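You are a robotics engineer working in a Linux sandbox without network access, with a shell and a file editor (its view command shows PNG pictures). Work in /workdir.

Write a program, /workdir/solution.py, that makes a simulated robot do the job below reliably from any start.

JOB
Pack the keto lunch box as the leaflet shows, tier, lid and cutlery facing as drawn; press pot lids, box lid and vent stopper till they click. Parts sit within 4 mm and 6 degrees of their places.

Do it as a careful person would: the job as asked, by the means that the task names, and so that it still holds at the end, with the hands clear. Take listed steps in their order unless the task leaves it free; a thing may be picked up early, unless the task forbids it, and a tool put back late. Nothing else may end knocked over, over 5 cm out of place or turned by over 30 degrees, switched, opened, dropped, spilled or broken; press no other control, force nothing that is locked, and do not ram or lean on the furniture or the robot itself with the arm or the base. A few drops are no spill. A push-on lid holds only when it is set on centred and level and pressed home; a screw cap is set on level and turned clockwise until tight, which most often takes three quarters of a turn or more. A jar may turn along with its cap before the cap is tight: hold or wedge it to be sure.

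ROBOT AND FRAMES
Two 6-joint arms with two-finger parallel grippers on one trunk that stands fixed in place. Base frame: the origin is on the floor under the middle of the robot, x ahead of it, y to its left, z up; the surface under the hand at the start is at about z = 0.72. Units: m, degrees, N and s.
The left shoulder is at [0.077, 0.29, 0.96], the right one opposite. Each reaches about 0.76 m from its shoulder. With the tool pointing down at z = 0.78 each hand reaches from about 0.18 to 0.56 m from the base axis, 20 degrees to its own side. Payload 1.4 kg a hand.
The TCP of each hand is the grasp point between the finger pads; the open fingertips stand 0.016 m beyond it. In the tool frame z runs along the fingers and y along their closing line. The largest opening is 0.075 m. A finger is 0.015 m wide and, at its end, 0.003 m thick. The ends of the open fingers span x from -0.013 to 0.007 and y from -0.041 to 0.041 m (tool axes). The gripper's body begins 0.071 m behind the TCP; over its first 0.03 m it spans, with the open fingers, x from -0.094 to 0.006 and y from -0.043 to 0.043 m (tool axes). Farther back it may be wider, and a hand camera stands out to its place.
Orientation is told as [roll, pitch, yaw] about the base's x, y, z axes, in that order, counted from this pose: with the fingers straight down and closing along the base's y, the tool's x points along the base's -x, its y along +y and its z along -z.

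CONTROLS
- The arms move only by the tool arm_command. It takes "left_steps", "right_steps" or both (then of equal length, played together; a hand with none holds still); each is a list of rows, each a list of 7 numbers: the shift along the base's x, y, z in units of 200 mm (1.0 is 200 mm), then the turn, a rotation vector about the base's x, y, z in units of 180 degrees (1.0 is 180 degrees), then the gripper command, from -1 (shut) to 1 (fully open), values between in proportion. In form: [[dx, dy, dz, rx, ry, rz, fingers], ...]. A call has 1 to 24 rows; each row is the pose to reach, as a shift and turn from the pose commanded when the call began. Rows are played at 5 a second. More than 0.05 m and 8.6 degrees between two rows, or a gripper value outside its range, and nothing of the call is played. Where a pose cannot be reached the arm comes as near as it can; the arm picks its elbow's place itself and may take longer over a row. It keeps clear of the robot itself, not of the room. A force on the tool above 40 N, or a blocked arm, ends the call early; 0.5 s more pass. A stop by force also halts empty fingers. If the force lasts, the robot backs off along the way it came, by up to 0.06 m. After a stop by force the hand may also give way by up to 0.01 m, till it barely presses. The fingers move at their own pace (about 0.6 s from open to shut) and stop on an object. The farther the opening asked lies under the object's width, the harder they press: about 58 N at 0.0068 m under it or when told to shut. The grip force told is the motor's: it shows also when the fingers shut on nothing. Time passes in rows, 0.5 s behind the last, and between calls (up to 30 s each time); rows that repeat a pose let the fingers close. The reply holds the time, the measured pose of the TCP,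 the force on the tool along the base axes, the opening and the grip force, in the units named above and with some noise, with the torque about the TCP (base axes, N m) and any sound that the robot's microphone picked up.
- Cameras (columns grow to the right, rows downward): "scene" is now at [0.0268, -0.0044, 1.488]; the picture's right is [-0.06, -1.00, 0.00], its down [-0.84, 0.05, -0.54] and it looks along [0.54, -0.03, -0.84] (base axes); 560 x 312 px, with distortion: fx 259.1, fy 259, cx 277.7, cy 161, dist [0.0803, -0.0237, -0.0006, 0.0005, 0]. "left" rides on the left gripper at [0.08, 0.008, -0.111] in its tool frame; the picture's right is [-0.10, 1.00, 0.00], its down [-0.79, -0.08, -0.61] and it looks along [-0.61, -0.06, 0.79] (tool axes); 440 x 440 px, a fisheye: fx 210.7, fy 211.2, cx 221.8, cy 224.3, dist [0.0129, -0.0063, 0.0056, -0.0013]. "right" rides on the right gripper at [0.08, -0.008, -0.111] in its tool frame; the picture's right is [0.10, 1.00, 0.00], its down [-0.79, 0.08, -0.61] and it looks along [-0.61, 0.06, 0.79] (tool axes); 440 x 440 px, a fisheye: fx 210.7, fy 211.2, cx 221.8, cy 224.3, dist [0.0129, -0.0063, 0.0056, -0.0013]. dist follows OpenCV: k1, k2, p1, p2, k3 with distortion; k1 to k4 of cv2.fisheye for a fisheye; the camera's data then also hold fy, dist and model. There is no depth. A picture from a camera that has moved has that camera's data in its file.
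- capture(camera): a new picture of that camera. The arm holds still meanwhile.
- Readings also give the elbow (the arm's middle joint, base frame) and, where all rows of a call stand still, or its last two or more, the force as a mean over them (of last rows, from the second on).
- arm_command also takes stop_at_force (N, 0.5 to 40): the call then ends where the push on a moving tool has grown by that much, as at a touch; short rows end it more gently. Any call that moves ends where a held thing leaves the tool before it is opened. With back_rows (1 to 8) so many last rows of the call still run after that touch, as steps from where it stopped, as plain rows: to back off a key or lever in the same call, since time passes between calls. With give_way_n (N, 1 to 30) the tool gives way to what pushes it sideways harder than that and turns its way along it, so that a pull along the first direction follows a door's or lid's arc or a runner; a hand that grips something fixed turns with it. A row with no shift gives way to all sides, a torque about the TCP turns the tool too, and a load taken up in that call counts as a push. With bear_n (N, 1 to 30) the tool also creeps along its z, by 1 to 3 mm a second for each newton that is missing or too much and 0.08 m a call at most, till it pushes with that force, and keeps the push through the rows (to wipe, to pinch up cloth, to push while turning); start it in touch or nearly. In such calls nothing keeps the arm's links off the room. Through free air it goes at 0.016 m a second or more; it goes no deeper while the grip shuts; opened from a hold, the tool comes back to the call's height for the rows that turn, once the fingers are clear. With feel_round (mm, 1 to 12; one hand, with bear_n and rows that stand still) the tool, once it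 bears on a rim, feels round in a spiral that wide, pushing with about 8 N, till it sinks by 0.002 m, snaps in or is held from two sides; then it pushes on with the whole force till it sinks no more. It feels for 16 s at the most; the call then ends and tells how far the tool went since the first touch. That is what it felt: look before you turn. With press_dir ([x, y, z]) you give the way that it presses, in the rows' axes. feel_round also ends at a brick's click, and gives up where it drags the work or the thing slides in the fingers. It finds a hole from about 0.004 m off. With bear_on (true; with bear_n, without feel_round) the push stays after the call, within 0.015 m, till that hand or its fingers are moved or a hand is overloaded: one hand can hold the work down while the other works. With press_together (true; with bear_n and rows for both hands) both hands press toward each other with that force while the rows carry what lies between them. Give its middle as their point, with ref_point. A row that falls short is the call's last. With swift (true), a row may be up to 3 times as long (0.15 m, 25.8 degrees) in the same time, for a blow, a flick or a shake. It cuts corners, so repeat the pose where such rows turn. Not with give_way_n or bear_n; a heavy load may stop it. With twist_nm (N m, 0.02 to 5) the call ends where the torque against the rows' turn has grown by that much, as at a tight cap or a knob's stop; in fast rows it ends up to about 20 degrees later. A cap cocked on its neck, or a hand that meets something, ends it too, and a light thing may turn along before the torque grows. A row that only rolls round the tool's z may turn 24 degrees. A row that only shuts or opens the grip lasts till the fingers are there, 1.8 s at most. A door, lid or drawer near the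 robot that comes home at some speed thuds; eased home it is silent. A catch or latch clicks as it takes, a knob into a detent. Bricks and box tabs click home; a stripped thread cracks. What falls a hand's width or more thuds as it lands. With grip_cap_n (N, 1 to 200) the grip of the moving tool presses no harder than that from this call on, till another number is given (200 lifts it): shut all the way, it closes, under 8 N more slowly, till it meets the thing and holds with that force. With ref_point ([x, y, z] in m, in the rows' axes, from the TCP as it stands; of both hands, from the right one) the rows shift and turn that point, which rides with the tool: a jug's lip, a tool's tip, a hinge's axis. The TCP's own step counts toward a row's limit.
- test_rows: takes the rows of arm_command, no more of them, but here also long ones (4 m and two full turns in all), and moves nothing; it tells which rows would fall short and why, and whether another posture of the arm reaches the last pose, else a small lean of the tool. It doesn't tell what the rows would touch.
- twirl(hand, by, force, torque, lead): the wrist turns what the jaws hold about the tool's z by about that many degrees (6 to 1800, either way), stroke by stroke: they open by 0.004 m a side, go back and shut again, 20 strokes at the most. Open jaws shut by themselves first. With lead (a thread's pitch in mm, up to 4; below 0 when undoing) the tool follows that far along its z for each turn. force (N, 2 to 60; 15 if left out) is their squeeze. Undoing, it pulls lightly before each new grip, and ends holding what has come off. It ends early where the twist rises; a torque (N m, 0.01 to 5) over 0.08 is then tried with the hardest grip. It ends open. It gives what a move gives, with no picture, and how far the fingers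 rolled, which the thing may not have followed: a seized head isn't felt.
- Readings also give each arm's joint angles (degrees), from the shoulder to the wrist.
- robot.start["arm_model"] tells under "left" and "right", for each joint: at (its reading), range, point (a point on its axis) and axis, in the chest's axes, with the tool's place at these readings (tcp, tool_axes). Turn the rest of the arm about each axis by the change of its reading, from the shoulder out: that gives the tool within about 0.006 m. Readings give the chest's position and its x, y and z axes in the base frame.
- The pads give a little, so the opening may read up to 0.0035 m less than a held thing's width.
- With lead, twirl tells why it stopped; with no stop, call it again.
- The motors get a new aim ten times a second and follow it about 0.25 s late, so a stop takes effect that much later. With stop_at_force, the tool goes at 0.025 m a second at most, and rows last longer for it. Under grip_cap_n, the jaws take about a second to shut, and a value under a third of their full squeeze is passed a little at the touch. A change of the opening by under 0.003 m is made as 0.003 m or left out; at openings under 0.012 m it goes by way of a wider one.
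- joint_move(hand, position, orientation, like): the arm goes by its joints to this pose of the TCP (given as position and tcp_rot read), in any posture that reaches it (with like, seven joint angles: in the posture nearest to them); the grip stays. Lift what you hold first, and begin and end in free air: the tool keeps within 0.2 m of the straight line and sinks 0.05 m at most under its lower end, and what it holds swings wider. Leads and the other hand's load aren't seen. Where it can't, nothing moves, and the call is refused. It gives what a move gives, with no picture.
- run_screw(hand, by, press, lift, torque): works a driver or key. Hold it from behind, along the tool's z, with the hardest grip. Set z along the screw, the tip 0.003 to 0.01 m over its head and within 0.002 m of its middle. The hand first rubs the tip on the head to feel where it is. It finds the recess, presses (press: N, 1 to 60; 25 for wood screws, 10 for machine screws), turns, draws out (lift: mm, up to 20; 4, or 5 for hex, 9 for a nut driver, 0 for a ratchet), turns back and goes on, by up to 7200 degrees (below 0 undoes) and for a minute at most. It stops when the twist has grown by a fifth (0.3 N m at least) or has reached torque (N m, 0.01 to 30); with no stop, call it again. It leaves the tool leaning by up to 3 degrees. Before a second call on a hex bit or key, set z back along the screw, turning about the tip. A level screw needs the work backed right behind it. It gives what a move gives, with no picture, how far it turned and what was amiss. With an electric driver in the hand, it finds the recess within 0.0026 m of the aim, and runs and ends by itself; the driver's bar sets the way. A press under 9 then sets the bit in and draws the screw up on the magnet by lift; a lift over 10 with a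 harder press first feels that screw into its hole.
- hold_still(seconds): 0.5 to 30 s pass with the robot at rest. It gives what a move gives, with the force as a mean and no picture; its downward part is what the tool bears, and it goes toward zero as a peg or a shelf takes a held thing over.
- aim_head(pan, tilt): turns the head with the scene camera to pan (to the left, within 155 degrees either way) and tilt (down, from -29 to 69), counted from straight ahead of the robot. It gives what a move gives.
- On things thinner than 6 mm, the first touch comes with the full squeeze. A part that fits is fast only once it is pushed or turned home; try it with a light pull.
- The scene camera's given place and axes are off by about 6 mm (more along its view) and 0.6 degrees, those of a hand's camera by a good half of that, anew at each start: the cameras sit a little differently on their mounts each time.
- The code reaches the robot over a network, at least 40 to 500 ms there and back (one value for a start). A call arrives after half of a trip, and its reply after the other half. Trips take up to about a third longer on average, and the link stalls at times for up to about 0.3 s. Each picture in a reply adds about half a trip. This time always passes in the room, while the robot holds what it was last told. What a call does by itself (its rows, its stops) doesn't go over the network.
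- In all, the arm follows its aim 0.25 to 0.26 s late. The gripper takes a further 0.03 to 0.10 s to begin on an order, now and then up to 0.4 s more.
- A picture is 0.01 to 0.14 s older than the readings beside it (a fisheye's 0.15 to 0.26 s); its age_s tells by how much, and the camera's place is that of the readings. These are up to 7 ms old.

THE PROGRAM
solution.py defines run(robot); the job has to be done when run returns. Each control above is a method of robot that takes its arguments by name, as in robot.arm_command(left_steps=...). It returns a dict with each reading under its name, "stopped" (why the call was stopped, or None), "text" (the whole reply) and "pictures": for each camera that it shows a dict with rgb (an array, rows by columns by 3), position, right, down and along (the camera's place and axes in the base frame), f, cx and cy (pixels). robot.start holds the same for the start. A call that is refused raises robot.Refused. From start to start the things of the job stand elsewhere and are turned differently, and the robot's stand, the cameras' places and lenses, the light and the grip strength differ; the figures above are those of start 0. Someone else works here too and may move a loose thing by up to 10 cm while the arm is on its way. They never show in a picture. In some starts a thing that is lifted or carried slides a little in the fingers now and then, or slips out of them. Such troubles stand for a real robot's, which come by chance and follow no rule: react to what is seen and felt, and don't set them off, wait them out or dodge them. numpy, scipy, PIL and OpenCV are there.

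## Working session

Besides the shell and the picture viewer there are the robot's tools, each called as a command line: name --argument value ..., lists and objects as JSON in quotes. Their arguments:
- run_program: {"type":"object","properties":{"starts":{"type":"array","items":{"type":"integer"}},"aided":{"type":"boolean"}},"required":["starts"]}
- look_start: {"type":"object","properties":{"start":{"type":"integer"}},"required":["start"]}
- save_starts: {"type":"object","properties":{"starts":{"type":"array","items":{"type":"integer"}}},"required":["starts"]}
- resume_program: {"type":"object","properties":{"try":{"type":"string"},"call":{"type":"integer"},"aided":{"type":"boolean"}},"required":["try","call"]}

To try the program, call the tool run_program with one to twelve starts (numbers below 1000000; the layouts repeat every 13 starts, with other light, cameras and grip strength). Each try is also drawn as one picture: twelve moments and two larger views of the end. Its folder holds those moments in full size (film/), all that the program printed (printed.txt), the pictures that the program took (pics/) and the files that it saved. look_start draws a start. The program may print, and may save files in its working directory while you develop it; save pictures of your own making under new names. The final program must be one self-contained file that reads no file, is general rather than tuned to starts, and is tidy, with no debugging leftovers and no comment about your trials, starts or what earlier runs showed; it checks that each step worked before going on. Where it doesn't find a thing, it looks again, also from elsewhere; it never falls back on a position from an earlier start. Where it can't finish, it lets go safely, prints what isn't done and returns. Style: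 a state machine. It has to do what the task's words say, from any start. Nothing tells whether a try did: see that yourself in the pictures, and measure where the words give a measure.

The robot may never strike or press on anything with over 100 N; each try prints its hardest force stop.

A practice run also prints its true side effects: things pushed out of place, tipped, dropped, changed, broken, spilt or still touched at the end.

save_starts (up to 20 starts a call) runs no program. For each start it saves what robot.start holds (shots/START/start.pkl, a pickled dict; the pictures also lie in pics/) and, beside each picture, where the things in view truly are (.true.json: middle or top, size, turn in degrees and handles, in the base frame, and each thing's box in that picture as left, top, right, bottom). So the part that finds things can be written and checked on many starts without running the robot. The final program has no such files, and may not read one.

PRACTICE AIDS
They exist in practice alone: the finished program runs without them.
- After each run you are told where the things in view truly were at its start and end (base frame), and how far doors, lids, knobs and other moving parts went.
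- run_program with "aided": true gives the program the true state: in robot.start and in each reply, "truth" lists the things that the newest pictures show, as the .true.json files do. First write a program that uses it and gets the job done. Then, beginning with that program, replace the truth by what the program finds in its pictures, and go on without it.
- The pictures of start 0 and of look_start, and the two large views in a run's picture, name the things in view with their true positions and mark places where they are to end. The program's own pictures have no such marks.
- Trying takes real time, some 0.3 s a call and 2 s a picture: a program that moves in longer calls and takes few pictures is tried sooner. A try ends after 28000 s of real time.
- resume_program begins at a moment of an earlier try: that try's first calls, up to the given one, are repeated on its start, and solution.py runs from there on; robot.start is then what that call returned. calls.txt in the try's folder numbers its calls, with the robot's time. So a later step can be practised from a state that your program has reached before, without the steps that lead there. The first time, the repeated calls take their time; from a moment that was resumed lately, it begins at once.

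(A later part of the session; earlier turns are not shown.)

View /workdir/v/a.png

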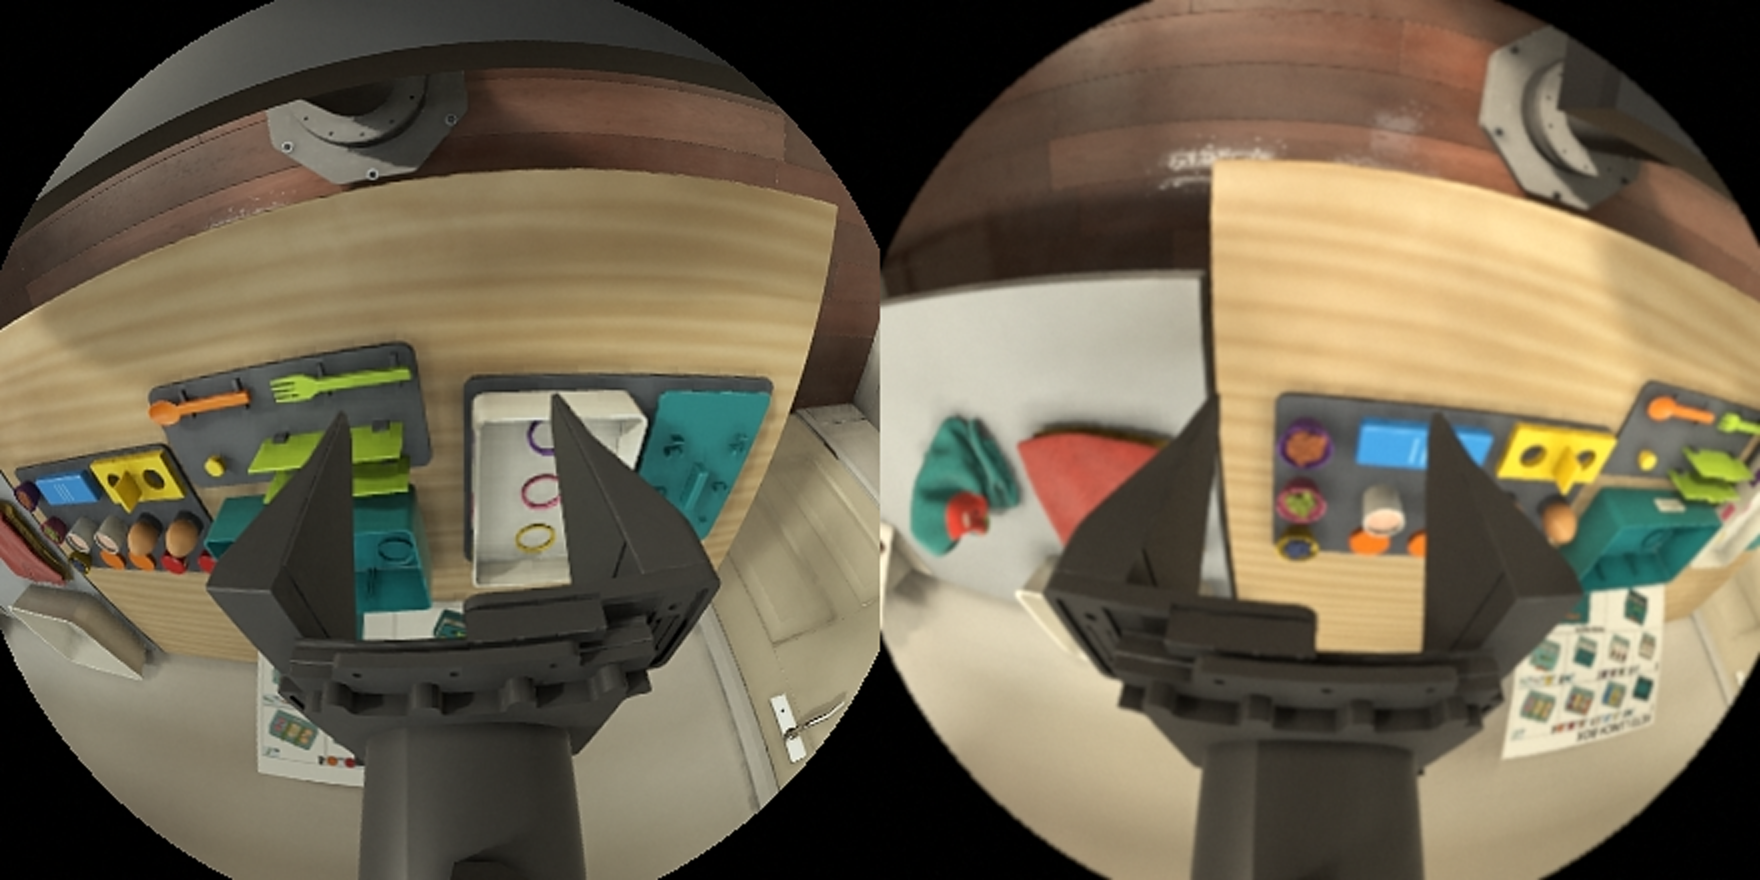

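```bash
mkdir -p /workdir/dev && cd /workdir/dev && cat > kin.py <<'EOF'
import numpy as np
from scipy.spatial.transform import Rotation as Rot
R0=np.diag([-1.,1.,-1.])
def rv(v): return Rot.from_rotvec(v).as_matrix()
def logR(R): return Rot.from_matrix(R).as_rotvec()
def rpy(r): return Rot.from_euler('xyz',r,degrees=True).as_matrix()@R0
def tool(yaw,tilt=0,roll=0):
    """fingers lean forward by tilt in the direction yaw"""
    return Rot.from_euler('xyz',[roll,-tilt,yaw],degrees=True).as_matrix()@R0
class Kin:
    def __init__(s,m,chest=(0,0,0.96)):
        s.at=np.radians(m['at']); s.lim=np.radians(m['range']); s.pt=np.array(m['point'])+chest; s.ax=np.array(m['axis'],float)
        s.J=[0,1,3,4,5,6]
        for j in s.J: s.ax[j]/=np.linalg.norm(s.ax[j])
        s.p=np.array(m['tcp'])+chest; u,_,v=np.linalg.svd(np.array(m['tool_axes']).T); s.R=u@v
    def fk(s,q,jac=False):
        R=np.eye(3);t=np.zeros(3);A=[];P=[]
        for j in s.J:
            A.append(R@s.ax[j]);P.append(R@s.pt[j]+t)
            r=rv(s.ax[j]*(q[j]-s.at[j])); t=R@(s.pt[j]-r@s.pt[j])+t; R=R@r
        p=R@s.p+t; R=R@s.R
        if not jac: return p,R
        A=np.array(A);P=np.array(P)
        return p,R,np.vstack([np.cross(A,p-P).T,A.T]),P,A
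    def ik(s,p,R,q0=None):
        q=np.array(s.at if q0 is None else q0,float)
        for i in range(100):
            pp,RR,J,_,_=s.fk(q,True)
            e=np.r_[p-pp,0.25*logR(R@RR.T)]
            if np.linalg.norm(e)<1e-5: break
            J=J.copy();J[3:]*=0.25
            d=J.T@np.linalg.solve(J@J.T+1e-5*np.eye(6),e)
            d*=min(1,0.3/np.abs(d).max())
            q[s.J]+=d; q=np.clip(q,s.lim[:,0],s.lim[:,1])
        return q,np.linalg.norm(e)
EOF
cat > t1.py <<'EOF'
import pickle,numpy as np,cv2
from kin import *
s=pickle.load(open('../shots/0/start.pkl','rb'))
K={h:Kin(s['arm_model'][h]) for h in ['left','right']}
c=s['pictures']['scene']
def ray(c,u,v):
    x=cv2.undistortPoints(np.array([[[u,v]]],float),np.array([[c['f'],0,c['cx']],[0,c['fy'],c['cy']],[0,0,1]]),c['dist'])[0,0]
    return c['right']*x[0]+c['down']*x[1]+c['along']
def hit(u,v,z):
    r=ray(c,u/4+90-.375,v/4-.375); return (c['position']+r*(z-c['position'][2])/r[2]).round(3)
print('leaflet br',hit(908,458,.72))
for z in [.9,.95,1.0]: print('leaflet top',hit(472,72,z),hit(958,112,z))
for z in [.78,.79]: print('box',hit(622,457,z),hit(893,450,z),hit(910,578,z),hit(618,590,z))
print('box foot',hit(622,632,.72),hit(902,626,.72))
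print('stopper',hit(878,680,.74),'lid',hit(100,737,.74),hit(298,738,.74))
for h,p in [('right',[.635,-.56,.745]),('right',[.61,-.05,.75]),('left',[.61,-.05,.75]),('right',[.65,.04,.75]),('left',[.65,.04,.75]),('right',[.61,-.05,.85]),('left',[.446,0,.78]),('right',[.446,0,.78])]:
    print(h,p)
    for yaw in [-90,-60,-30,0,30,60,90]:
        ok=[t for t in range(0,61,5) if K[h].ik(np.array(p),tool(yaw,t))[1]<1e-4]
        print('   yaw',yaw,ok)
EOF
python3 t1.py
```

```text
leaflet br [ 0.733 -0.201  0.72 ]
leaflet top [1.109 0.215 0.9  ] [ 1.013 -0.264  0.9  ]
leaflet top [1.017 0.196 0.95 ] [ 0.929 -0.242  0.95 ]
leaflet top [0.925 0.178 1.   ] [ 0.846 -0.22   1.   ]
box [0.695 0.076 0.78 ] [ 0.689 -0.173  0.78 ] [ 0.543 -0.169  0.78 ] [0.545 0.078 0.78 ]
box [0.686 0.075 0.79 ] [ 0.679 -0.171  0.79 ] [ 0.535 -0.166  0.79 ] [0.537 0.077 0.79 ]
box foot [0.542 0.081 0.72 ] [ 0.534 -0.168  0.72 ]
stopper [ 0.468 -0.136  0.74 ] lid [0.452 0.488 0.74 ] [0.442 0.336 0.74 ]
right [0.635, -0.56, 0.745]
   yaw -90 []
   yaw -60 [40, 45, 50, 55, 60]
   yaw -30 [35, 40, 45, 50, 55, 60]
   yaw 0 [40, 45, 50, 55, 60]
   yaw 30 [55, 60]
   yaw 60 []
   yaw 90 []
right [0.61, -0.05, 0.75]
   yaw -90 []
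   yaw -60 []
   yaw -30 [45, 50, 55, 60]
   yaw 0 [30, 35, 40, 45, 50, 55, 60]
   yaw 30 [30, 35, 40, 45, 50, 55, 60]
   yaw 60 [35, 40, 45, 50, 55, 60]
   yaw 90 []
left [0.61, -0.05, 0.75]
   yaw -90 []
   yaw -60 [45, 50, 55, 60]
   yaw -30 [40, 45, 50, 55, 60]
   yaw 0 [45, 50, 55, 60]
   yaw 30 []
   yaw 60 []
   yaw 90 []
right [0.65, 0.04, 0.75]
   yaw -90 []
   yaw -60 []
   yaw -30 []
   yaw 0 [55, 60]
   yaw 30 [50, 55, 60]
   yaw 60 [55, 60]
   yaw 90 []
left [0.65, 0.04, 0.75]
   yaw -90 []
   yaw -60 [45, 50, 55, 60]
   yaw -30 [40, 45, 50, 55, 60]
   yaw 0 [40, 45, 50, 55, 60]
   yaw 30 []
   yaw 60 []
   yaw 90 []
right [0.61, -0.05, 0.85]
   yaw -90 []
   yaw -60 []
   yaw -30 [50, 55, 60]
   yaw 0 [35, 40, 45, 50, 55, 60]
   yaw 30 [35, 40, 45, 50, 55, 60]
   yaw 60 [35, 40, 45, 50, 55, 60]
   yaw 90 []
left [0.446, 0, 0.78]
   yaw -90 [0, 5, 10, 15, 20, 25, 30, 35, 40, 45, 50, 55, 60]
   yaw -60 [0, 5, 10, 15, 20, 25, 30, 35, 40, 45, 50, 55, 60]
   yaw -30 [0, 5, 10, 15, 20, 25, 30, 35, 40, 45, 50, 55, 60]
   yaw 0 [0, 5, 10, 15, 20, 25, 30, 35, 40, 45, 50, 55, 60]
   yaw 30 [0, 5, 10, 15, 20, 25, 30, 35, 40, 45, 50, 55, 60]
   yaw 60 [0, 5, 10, 15, 20, 25, 30, 35, 40]
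   yaw 90 []
right [0.446, 0, 0.78]
   yaw -90 []
   yaw -60 [0, 5, 10, 15, 20, 25, 30, 35, 40]
   yaw -30 [0, 5, 10, 15, 20, 25, 30, 35, 40, 45, 50, 55, 60]
   yaw 0 [0, 5, 10, 15, 20, 25, 30, 35, 40, 45, 50, 55, 60]
   yaw 30 [0, 5, 10, 15, 20, 25, 30, 35, 40, 45, 50, 55, 60]
   yaw 60 [0, 5, 10, 15, 20, 25, 30, 35, 40, 45, 50, 55, 60]
   yaw 90 [0, 5, 10, 15, 20, 25, 30, 35, 40, 45, 50, 55, 60]
```

```bash
cd /workdir/dev && cat > ex_base.py <<'EOF'
import pickle
class X:
    def __init__(s,robot):
        s.r=robot; s.last=robot.start; s.n=0
        s.K={h:Kin(robot.start['arm_model'][h]) for h in ['left','right']}
        s.cmd={h:s.pose(h) for h in s.K}; s.g={h:1. for h in s.K}
    def pose(s,h): return np.array(s.last[h+'_position']),rpy(s.last[h+'_tcp_rot'])
    def go(s,h,p,R,g=None,speed=0.04,hold=0,**kw):
        p=np.array(p,float)
        if g is not None: s.g[h]=g
        p0,Ra=s.cmd[h]; w=logR(R@Ra.T)
        n=max(1,int(np.ceil(max(np.linalg.norm(p-p0)/speed,np.degrees(np.linalg.norm(w))/8))))
        way=[(p0+(p-p0)*i/n,rv(w*i/n)@Ra) for i in range(1,n+1)]+[(p,R)]*hold
        while way:
            part,way=way[:24],way[24:]
            pc,Rc=s.cmd[h]
            rows=[[*((a-pc)/.2),*(logR(b@Rc.T)/np.pi),s.g[h]] for a,b in part]
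            rows=[[float(x) for x in r] for r in rows]
            s.last=s.r.arm_command(**{h+'_steps':rows},**kw); s.cmd[h]=part[-1]
            if s.last['stopped']:
                print('STOP',s.last['stopped']); s.cmd[h]=s.pose(h); break
        pp,RR=s.pose(h)
        print(h,'t',s.last['t'],'to',p.round(4),'err mm',((pp-p)*1e3).round(1),'deg',np.degrees(logR(RR@R.T)).round(1),'F',s.last[h+'_force'],'w',s.last[h+'_gripper_width'],list(s.last.get('pictures',{}) or []))
        return s.last
    def snap(s,cam,name):
        r=s.r.capture(camera=cam)
        pickle.dump(r,open(f'{name}.pkl','wb'))
        return r
EOF
cat > ex1.py <<'EOF'
def run(robot):
    x=X(robot)
    r=x.go('left',[0.28,0.45,0.98],tool(0,0)); print(r['text'])
    r=x.snap('scene','scene0'); print(r['text']); print(r.keys()); print(r.get('truth'))
    x.go('left',[0.40,0.1,1.0],tool(-20,40))
    i=0
    for p,yaw,t in [([0.62,0.03,0.98],-10,90),([0.70,0.05,0.99],-10,95),([0.70,-0.02,0.99],-15,95),([0.70,-0.09,0.99],-20,95),([0.70,-0.09,0.92],-20,85),([0.70,-0.02,0.92],-15,85),([0.70,0.05,0.92],-10,85),([0.68,0.03,0.86],-10,70),([0.68,-0.08,0.86],-20,70),
          ([0.60,-0.05,0.88],-25,40),([0.58,0.0,0.85],-25,35),([0.45,0.0,0.85],0,0),([0.42,-0.05,0.82],-30,0),([0.45,0.2,0.87],0,0),([0.55,0.21,0.87],0,20),([0.55,0.39,0.82],0,20),([0.58,0.39,0.80],0,30)]:
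        x.go('left',p,tool(yaw,t),hold=2); x.snap('left',f'l{i}'); i+=1
    x.go('left',[0.28,0.45,0.98],tool(0,0))
    i=0
    for p,yaw,t in [([0.48,-0.5,0.85],0,10),([0.58,-0.5,0.83],0,30),([0.6,-0.4,0.82],0,30),([0.58,-0.28,0.84],0,30),([0.48,-0.28,0.84],0,10),([0.48,-0.14,0.79],20,10),([0.6,-0.07,0.86],20,40),([0.62,-0.1,0.81],20,40)]:
        x.go('right',p,tool(yaw,t),hold=2); x.snap('right',f'r{i}'); i+=1
    x.go('right',[0.4,-0.3,0.95],tool(0,0))
EOF
cat kin.py ex_base.py ex1.py > ../solution.py
```

```text
(no output)
```

run_program --starts '[0]' --aided true

```text
start 0: the program ran to its end; ended at 54 s after 55 calls; force stops 0; side effects: none; picture: runs/003_start0/film.png
truly, at the start (base frame, m): upper tier middle [0.549, 0.213, 0.752], turned -5.0 degrees; dip pot middle [0.56, -0.394, 0.748], turned -90.0 degrees; hard boiled egg middle [0.56, -0.242, 0.758], turned -90.0 degrees; hard boiled egg middle [0.56, -0.318, 0.758], turned -90.0 degrees; dip pot middle [0.56, -0.47, 0.748], turned -90.0 degrees; waxed cheese round middle [0.637, -0.242, 0.737], turned -90.0 degrees; waxed cheese round middle [0.637, -0.318, 0.737], turned -90.0 degrees; almond cup middle [0.475, -0.56, 0.742], turned -90.0 degrees; lunch fork middle [0.388, 0.028, 0.739], turned -90.0 degrees; lunch spoon middle [0.388, -0.128, 0.739], turned -90.0 degrees; divider middle [0.446, 0.002, 0.758], turned -90.0 degrees; divider middle [0.486, 0.002, 0.758], turned -90.0 degrees; ice pack middle [0.475, -0.442, 0.737], turned 0.0 degrees; egg cradle middle [0.474, -0.28, 0.752], turned 0.0 degrees; olive cup middle [0.555, -0.56, 0.742], turned -90.0 degrees; blueberry cup middle [0.635, -0.56, 0.742], turned -90.0 degrees
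truly, at the end (base frame, m): upper tier middle [0.549, 0.213, 0.752], turned -5.0 degrees; dip pot middle [0.56, -0.394, 0.748], turned -90.0 degrees; hard boiled egg middle [0.56, -0.242, 0.758], turned -90.0 degrees; hard boiled egg middle [0.56, -0.318, 0.758], turned -90.0 degrees; dip pot middle [0.56, -0.47, 0.748], turned -90.0 degrees; waxed cheese round middle [0.637, -0.242, 0.737], turned -90.0 degrees; waxed cheese round middle [0.637, -0.318, 0.737], turned -90.0 degrees; almond cup middle [0.475, -0.56, 0.742], turned -90.0 degrees; lunch fork middle [0.388, 0.028, 0.739], turned -90.0 degrees; lunch spoon middle [0.388, -0.128, 0.739], turned -90.0 degrees; divider middle [0.446, 0.002, 0.758], turned -90.0 degrees; divider middle [0.486, 0.002, 0.758], turned -90.0 degrees; ice pack middle [0.475, -0.442, 0.737], turned 0.0 degrees; egg cradle middle [0.474, -0.28, 0.752], turned 0.0 degrees; olive cup middle [0.555, -0.56, 0.742], turned -90.0 degrees; blueberry cup middle [0.635, -0.56, 0.742], turned -90.0 degrees
  0.92] err mm [-1.2  1.2  8.2] deg [-0.  -0.7  0.2] F [-6.9, 4.7, 0.1] w 0.075 []
left t 15.3 to [ 0.7  -0.02  0.92] err mm [ -0.9  -0.8 -17.4] deg [ 1.2  1.5 -0.2] F [6.1, -3.5, -1.7] w 0.075 []
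left t 16.8 to [0.7  0.05 0.92] err mm [  1.8   0.  -10.1] deg [ 0.7  1.  -0. ] F [6.9, -2.2, -1.8] w 0.075 []
left t 18.3 to [0.68 0.03 0.86] err mm [ 0.2 -2.4 12.8] deg [-0.6 -1.1 -0.4] F [-6.1, 5.0, 2.5] w 0.075 []
left t 20.0 to [ 0.68 -0.08  0.86] err mm [ 1.6 -1.1 11.9] deg [-0.8 -0.8  0.6] F [-6.8, 4.4, 1.0] w 0.075 []
left t 21.8 to [ 0.6  -0.05  0.88] err mm [ 2.2 -1.6  4.8] deg [-0.7 -2.3  0.3] F [-7.5, 6.2, 0.0] w 0.075 []
left t 23.3 to [0.58 0.   0.85] err mm [-1.6 -3.6 -7.9] deg [ 0.  -0.8  0.7] F [3.7, -2.7, -0.6] w 0.075 []
left t 25.2 to [0.45 0.   0.85] err mm [25.8  1.8  1.1] deg [-1.2 -8.1 -3.9] F [-3.1, 3.2, 1.1] w 0.075 []
left t 26.7 to [ 0.42 -0.05  0.82] err mm [31.9 14.8 13.8] deg [-4.8 -7.1  4.3] F [-0.5, 2.5, 2.0] w 0.075 []
left t 29.3 to [0.45 0.2  0.87] err mm [27.1 14.9 -1.6] deg [-0.  -7.1  4.1] F [0.6, -0.8, -0.8] w 0.075 []
left t 31.0 to [0.55 0.21 0.87] err mm [22.7 11.7  8.7] deg [-2.5 -7.1  3.1] F [-3.7, 0.0, -0.2] w 0.075 []
left t 33.1 to [0.55 0.39 0.82] err mm [25.3 12.5 10.2] deg [-1.6 -7.2  3.7] F [-6.6, -1.3, -0.6] w 0.075 []
left t 34.6 to [0.58 0.39 0.8 ] err mm [28.8 14.  13.9] deg [-1.9 -7.9  2.8] F [-0.5, 0.8, 2.2] w 0.075 []
left t 37.1 to [0.28 0.45 0.98] err mm [26.6 12.8 -2.9] deg [-1.5 -7.   4.1] F [-0.1, -1.0, -3.2] w 0.075 []
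right t 39.3 to [ 0.48 -0.5   0.85] err mm [-4.3 -0.4  4.6] deg [-0.2  0.3  0.1] F [-5.3, 1.7, -0.1] w 0.075 []
right t 41.1 to [ 0.58 -0.5   0.83] err mm [-3.6 -2.4  7.7] deg [-0.5  0.4 -0.2] F [-9.6, 4.0, -1.0] w 0.075 []
right t 42.8 to [ 0.6  -0.4   0.82] err mm [-1.7  4.4 -8. ] deg [0.3 1.2 0.4] F [7.4, -1.6, -1.6] w 0.075 []
right t 44.7 to [ 0.58 -0.28  0.84] err mm [ 3.7  1.6 -6.5] deg [0.1 0.9 0.4] F [7.8, -0.6, -0.1] w 0.075 []
right t 46.4 to [ 0.48 -0.28  0.84] err mm [ 5.2 -1.5 -5.7] deg [-0.3 -0.   0. ] F [5.9, 0.6, -1.5] w 0.075 []
right t 48.3 to [ 0.48 -0.14  0.79] err mm [ 0.7 -2.7  3.8] deg [ 0.  -0.1 -0.4] F [-5.5, -1.9, 0.0] w 0.075 []
right t 50.4 to [ 0.6  -0.07  0.86] err mm [-2.3 -2.2  5.3] deg [-0.1  0.4  0.3] F [-5.3, -3.1, -1.0] w 0.075 []
right t 51.9 to [ 0.62 -0.1   0.81] err mm [ 1.7  1.9 10.9] deg [ 0.1 -0.6 -0.3] F [0.5, 0.5, 1.3] w 0.075 []
right t 54.5 to [ 0.4  -0.3   0.95] err mm [-4.1  0.9 -5.8] deg [ 0.1  1.1 -0.1] F [4.2, 0.5, -1.2] w 0.075 []
```

```bash
cd /workdir; ls runs/003_start0 runs/003_start0/pics | head -120 | tr '\n' ' '; head -c 4500 runs/003_start0/printed.txt; head -20 runs/003_start0/calls.txt
```

```text
runs/003_start0: calls.txt film film.png l0.pkl l1.pkl l10.pkl l11.pkl l12.pkl l13.pkl l14.pkl l15.pkl l16.pkl l2.pkl l3.pkl l4.pkl l5.pkl l6.pkl l7.pkl l8.pkl l9.pkl pics printed.txt r0.pkl r1.pkl r2.pkl r3.pkl r4.pkl r5.pkl r6.pkl r7.pkl scene0.pkl solution.py  runs/003_start0/pics: 000_left.json 000_left.png 000_right.json 000_right.png 000_scene.json 000_scene.png 002_scene.json 002_scene.png 006_left.json 006_left.png 008_left.json 008_left.png 010_left.json 010_left.png 012_left.json 012_left.png 015_left.json 015_left.png 017_left.json 017_left.png 019_left.json 019_left.png 021_left.json 021_left.png 024_left.json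 024_left.png 026_left.json 026_left.png 028_left.json 028_left.png 031_left.json 031_left.png 033_left.json 033_left.png 035_left.json 035_left.png 038_left.json 038_left.png 040_left.json 040_left.png 042_left.json 042_left.png 046_right.json 046_right.png 048_right.json 048_right.png 051_right.json 051_right.png 053_right.json 053_right.png 055_right.json 055_right.png 058_right.json 058_right.png 060_right.json 060_right.png 062_right.json 062_right.png left t 2.4 to [0.28 0.45 0.98] err mm [-3.2  2.5  0.1] deg [0.6 0.2 0.2] F [-4.4, -2.9, -3.7] w 0.075 []
t: 2.4
left_position: [0.2768, 0.4525, 0.9801]
left_tcp_rot: [0.6, 0.2, 0.2]
left_force: [-4.4, -2.9, -3.7]
left_ft_torque: [0.1, -0.04, 0.05]
left_gripper_width: 0.075
left_finger_force: 0.2
left_joint angles: [-30.0, 6.3, 0.0, 97.9, 75.5, 90.6, -29.8]
left_elbow: [0.1032, 0.325, 1.222]
right_position: [0.3048, -0.552, 0.9525]
right_tcp_rot: [-0.9, -0.2, -0.2]
right_force: [0.1, 0.5, 0.3]
right_ft_torque: [-0.02, 0.0, -0.01]
right_gripper_width: 0.075
right_finger_force: 0.1
right_joint angles: [-40.9, 24.2, 0.0, 81.4, 73.7, 90.5, -40.7]
right_elbow: [0.157, -0.3842, 1.2009]
left joints allow a turn about the tool's z of: [90.0, -160.0]
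chest position: [-0.0001, 0.0001, 0.9599]
chest axes: [[1.0, 0.0, 0.0], [0.0, 1.0, 0.0], [0.0, 0.0, 1.0]]
head pan, tilt: [-3.4, 57.2]
taken
dict_keys(['stopped', 'text', 'taken', 'truth', 'pictures'])
[{'name': 'upper tier', 'centre': [0.549, 0.213, 0.752], 'size': [0.246, 0.156, 0.048], 'yaw': -5.0, 'tilt': 0, 'foot_top_z': [0.728, 0.776]}, {'name': 'dip pot', 'centre': [0.56, -0.394, 0.748], 'size': [0.044, 0.044, 0.04], 'yaw': -90.0, 'tilt': 0, 'foot_top_z': [0.728, 0.768]}, {'name': 'hard boiled egg', 'centre': [0.56, -0.242, 0.758], 'size': [0.043, 0.043, 0.056], 'yaw': -90.0, 'tilt': 0, 'foot_top_z': [0.73, 0.786]}, {'name': 'hard boiled egg', 'centre': [0.56, -0.318, 0.758], 'size': [0.043, 0.043, 0.056], 'yaw': -90.0, 'tilt': 0, 'foot_top_z': [0.73, 0.786]}, {'name': 'dip pot', 'centre': [0.56, -0.47, 0.748], 'size': [0.044, 0.044, 0.04], 'yaw': -90.0, 'tilt': 0, 'foot_top_z': [0.728, 0.768]}, {'name': 'waxed cheese round', 'centre': [0.637, -0.242, 0.737], 'size': [0.044, 0.044, 0.019], 'yaw': -90.0, 'tilt': 0, 'foot_top_z': [0.728, 0.747]}, {'name': 'waxed cheese round', 'centre': [0.637, -0.318, 0.737], 'size': [0.044, 0.044, 0.019], 'yaw': -90.0, 'tilt': 0, 'foot_top_z': [0.728, 0.747]}, {'name': 'almond cup', 'centre': [0.475, -0.56, 0.742], 'size': [0.052, 0.052, 0.028], 'yaw': -90.0, 'tilt': 0, 'foot_top_z': [0.728, 0.756]}, {'name': 'lunch fork', 'centre': [0.388, 0.028, 0.739], 'size': [0.13, 0.024, 0.008], 'yaw': -90.0, 'tilt': 0, 'foot_top_z': [0.735, 0.743]}, {'name': 'lunch spoon', 'centre': [0.388, -0.128, 0.739], 'size': [0.13, 0.029, 0.008], 'yaw': -90.0, 'tilt': 0, 'foot_top_z': [0.735, 0.743]}, {'name': 'divider', 'centre': [0.446, 0.002, 0.758], 'size': [0.148, 0.003, 0.06], 'yaw': -90.0, 'tilt': 3, 'foot_top_z': [0.728, 0.788]}, {'name': 'divider',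 'centre': [0.486, 0.002, 0.758], 'size': [0.148, 0.003, 0.06], 'yaw': -90.0, 'tilt': 3, 'foot_top_z': [0.728, 0.788]}, {'name': 'ice pack', 'centre': [0.475, -0.442, 0.737], 'size': [0.05, 0.135, 0.018], 'yaw': 0.0, 'tilt': 0, 'foot_top_z': [0.728, 0.746]}, {'name': 'egg cradle', 'centre': [0.474, -0.28, 0.752], 'size': [0.066, 0.136, 0.048], 'yaw': 0.0, 'tilt': 0, 'foot_top_z': [0.728, 0.776]}, {'name': 'olive cup', 'centre': [0.555, -0.56, 0.742], 'size': [0.052, 0.052, 0.028], 'yaw': -90.0, 'tilt': 0, 'foot_top_z': [0.728, 0.756]}, {'name': 'blueberry cup', 'centre': [0.635, -0.56, 0.742], 'size': [0.052, 0.052, 0.028], 'yaw': -90.0, 'tilt': 0, 'foot_top_z': [0.728, 0.756]}]
left t 5.1 to [0.4 0.1 1. ] err mm [-4.9  1.3 -3.5] deg [ 0.2  1.  -0.4] F [-3.0, 3.3, -0.4] w 0.075 []
left t 7.5 to [0.62 0.03 0.98] err mm [-5.8 -2.3 -0.5] deg [-0.2  0.7 -0.6] F [-5.0, 3.1, 1.6] w 0.075 []
left t 9.2 to [0.7  0.05 0.99] err mm [-2.7 -0.5  7.2] deg [-0.6 -0.7  0.4] F [-9.9, 4.5, 1.7] w 0.075 []
left t 10.7 to [ 0.7  -0.02  0.99] err mm [-1.9  3.7  9.2] deg [-0.7 -0.7  0.4] F [-7.6, 4.2, 0.8] w 0.075 []
left t 12.2 to [ 0.7  -0.09  0.99] err mm [-1.4  2.2  8.6] deg [-0.8 -0.5  0.4] F [-8.2, 5.5, 0.6] w 0.075 []
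left t 13.8 to [ 0.7  -0.09  0.92] err mm [-1.2  1.2  8.2] deg [-0.  -0.7  0.2] F [-6.9, 4.7, 0.1] w 0.075 []
left t 15.3 to [ 0.7  -0.02  0.92] err mm [ -0.9  -0.8 -17.4] deg [ 1.2  1.5 -0.2] F [6.1, -3.5, -1.7] w 0.075 []
left t 16.8 to [0.7  0.05 0.92] err mm [  1.8   0.  -10.1] deg [ 0.7  1.  -0. ] F [6.9, -2.2, -1.8] w 0.075 []
left t 18.3 to [0.68 0.03 0.86] err mm [ 0.2 -2.4 12.8] deg [-0.6 -1.1 -0.4] F [-6.1, 5.0, 2.5] w 0.075 []
left t 20.0 to [ 0.68 -0.08  0.86] err mm [ 1.6 -1.1 11.9] deg [-0.8 -0.8  0.6] F [-6.8, 4.4, 1.0] w 0.075 []
left t 21.8 to [ 0.6  -0.05  0.88] err mm [ 2.2 -1.6  4.8] deg [-0.7 -2.3  0.3] F [-7.5, 6.2, 0.0] w 0.075 []
left t 23.3 to [0.58 0.   0.85] err mm [-1.6 -3.6 -7.9] 1 2.4 s arm_command
2 2.5 s capture
3 5.1 s arm_command
4 7.5 s arm_command
5 7.6 s capture
6 9.2 s arm_command
7 9.3 s capture
8 10.7 s arm_command
9 10.8 s capture
10 12.2 s arm_command
11 12.3 s capture
12 13.8 s arm_command
13 13.8 s capture
14 15.3 s arm_command
15 15.4 s capture
16 16.8 s arm_command
17 16.9 s capture
18 18.3 s arm_command
19 18.4 s capture
20 20.0 s arm_command
```

View /workdir/runs/003_start0/film.png

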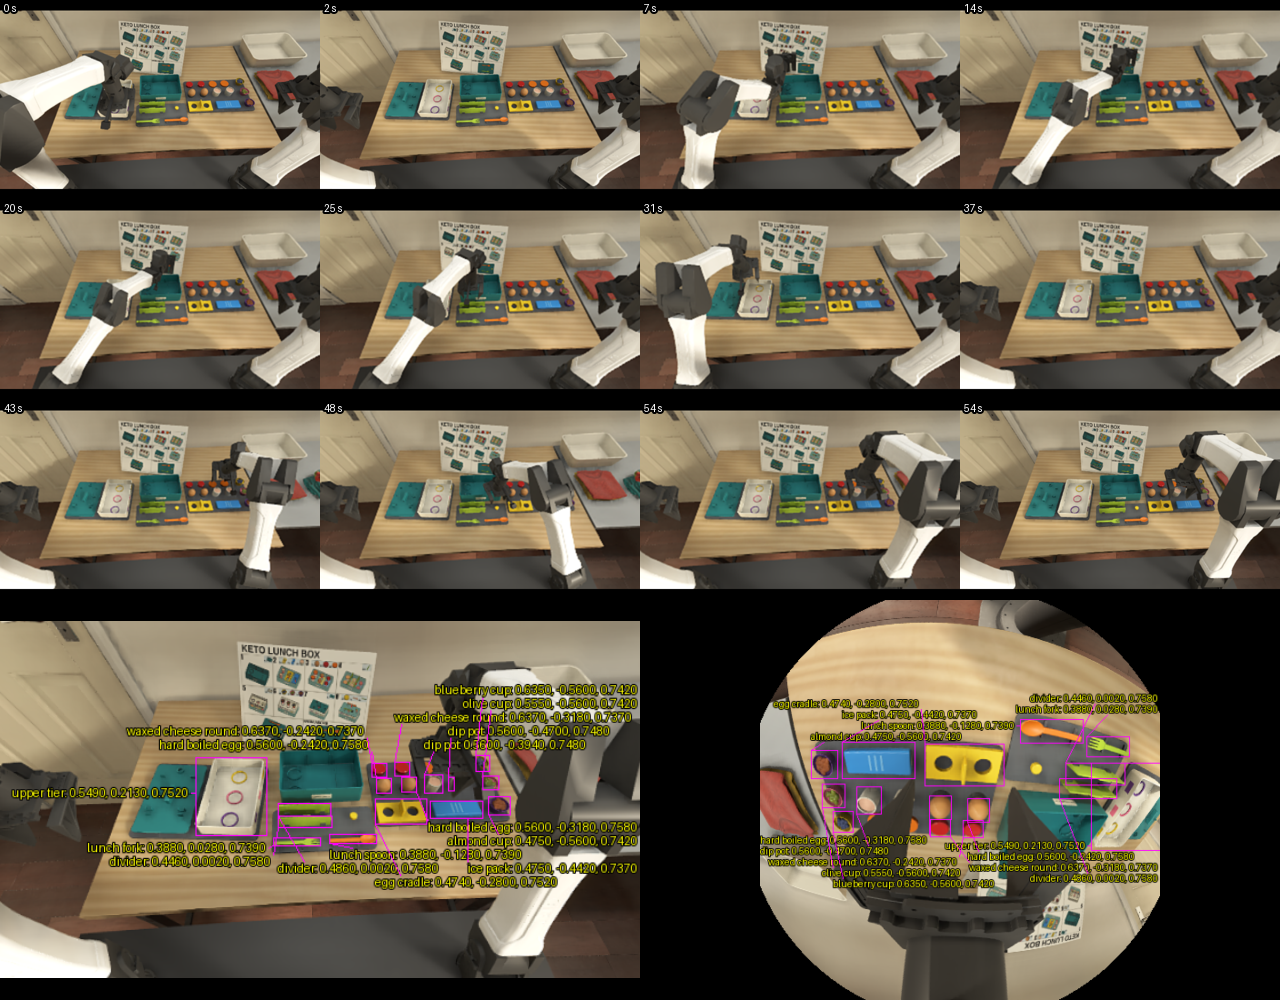

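```bash
cd /workdir; cat > dev/vw.py <<'EOF'
import pickle,cv2,numpy as np
def load(path):
    r=pickle.load(open(path,'rb')); return list(r['pictures'].values())[0]
def project(c,P):
    d=np.asarray(P,float)-c['position']
    x,y,z=d@c['right'],d@c['down'],d@c['along']
    k=c['dist']
    if c['model']=='fisheye':
        r=np.hypot(x,y)+1e-12; t=np.arctan2(r,z); td=t*(1+k[0]*t**2+k[1]*t**4+k[2]*t**6+k[3]*t**8)
        return np.stack([c['cx']+c['f']*td*x/r,c['cy']+c['fy']*td*y/r],-1)
    x=x/z;y=y/z;r2=x*x+y*y;s=1+k[0]*r2+k[1]*r2**2+k[4]*r2**3
    return np.stack([c['cx']+c['f']*(x*s+2*k[2]*x*y+k[3]*(r2+2*x*x)),c['cy']+c['fy']*(y*s+k[2]*(r2+2*y*y)+2*k[3]*x*y)],-1)
def plane(c,o,u,v,w,h,res):
    a,b=np.meshgrid(np.arange(int(w/res))*res,np.arange(int(h/res))*res)
    P=np.array(o)+a[...,None]*np.array(u)+b[...,None]*np.array(v)
    m=project(c,P).astype(np.float32)
    return cv2.remap(np.ascontiguousarray(c['rgb'][...,::-1]),m[...,0],m[...,1],cv2.INTER_CUBIC)
EOF
cd dev; python3 -c "
from vw import *
ims=[cv2.resize(load(f'../runs/003_start0/l{i}.pkl')['rgb'][::-1,::-1,::-1].copy(),None,fx=1.4,fy=1.4,interpolation=cv2.INTER_CUBIC) for i in range(9)]
cv2.imwrite('../v/a.png',np.vstack([np.hstack(ims[i:i+3]) for i in (0,3,6)]))
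"
```

```text
(no output)
```

View /workdir/v/a.png

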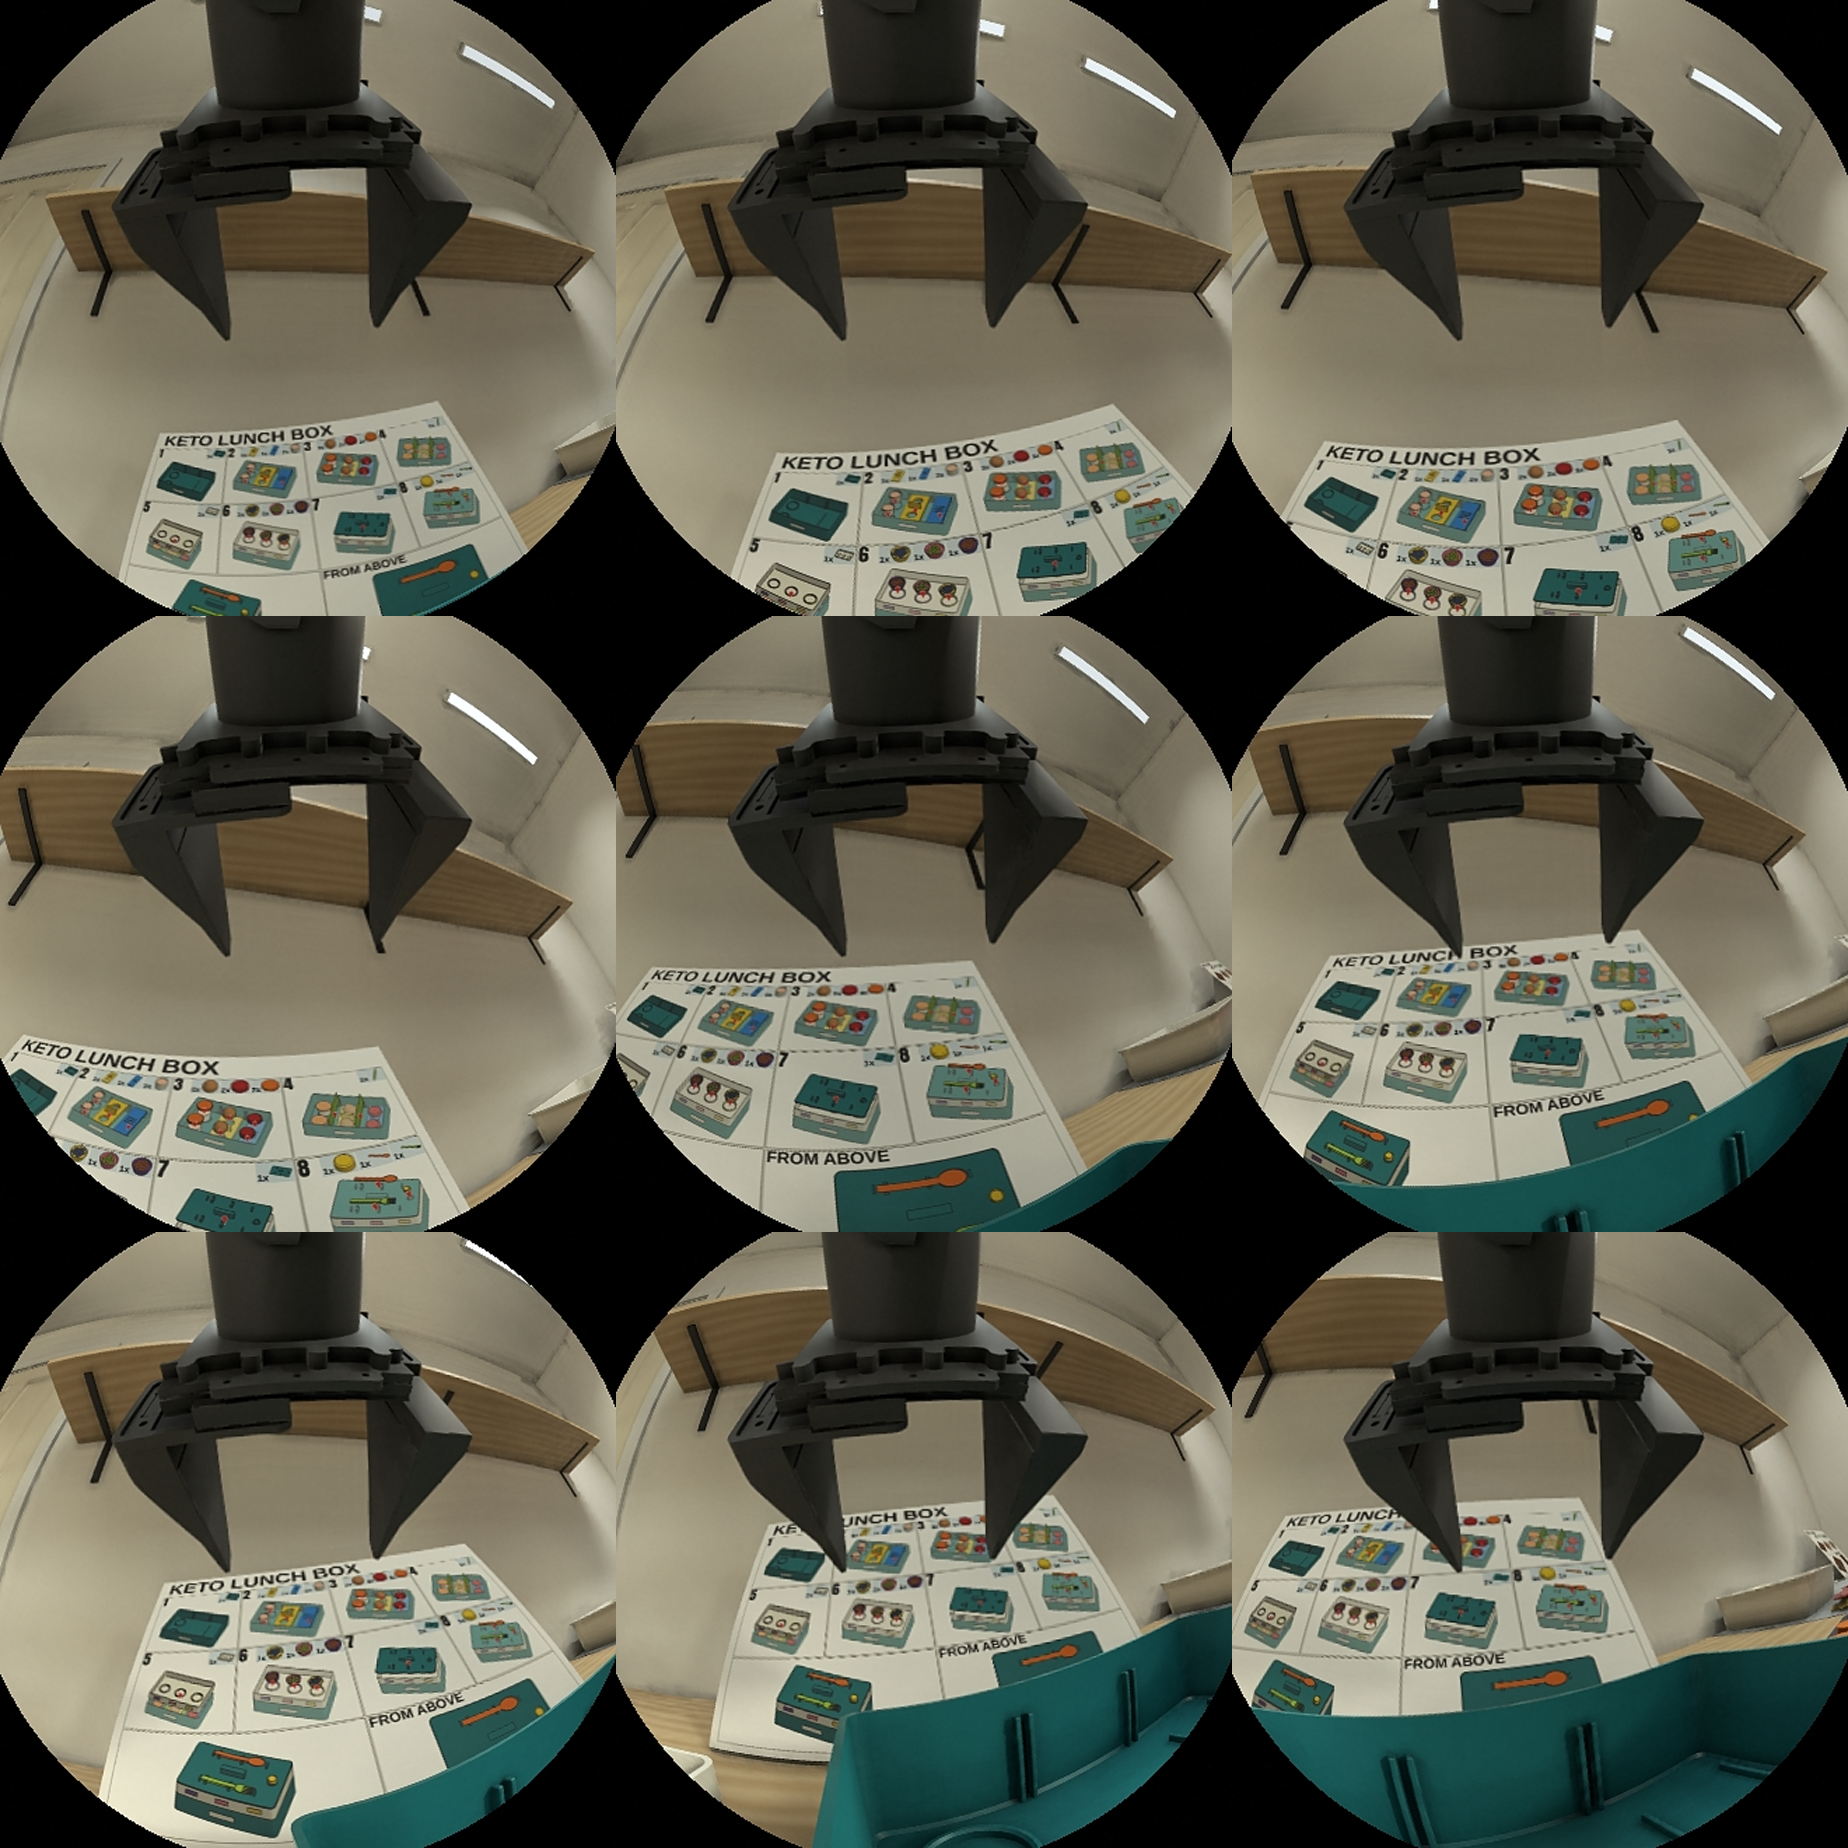

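```bash
cd /workdir/dev; python3 -c "
from vw import *
def cr(i,x,y,w,h,s):
    im=load(f'../runs/003_start0/l{i}.pkl')['rgb'][::-1,::-1,::-1]
    return cv2.resize(im[y:y+h,x:x+w].copy(),None,fx=s,fy=s,interpolation=cv2.INTER_LANCZOS4)
a=cr(3,30,310,300,130,5); b=cr(4,30,290,300,130,5); c=cr(6,80,290,300,140,5)
cv2.imwrite('../v/a.png',np.vstack([a,b,c]))
"
```

```text
(no output)
```

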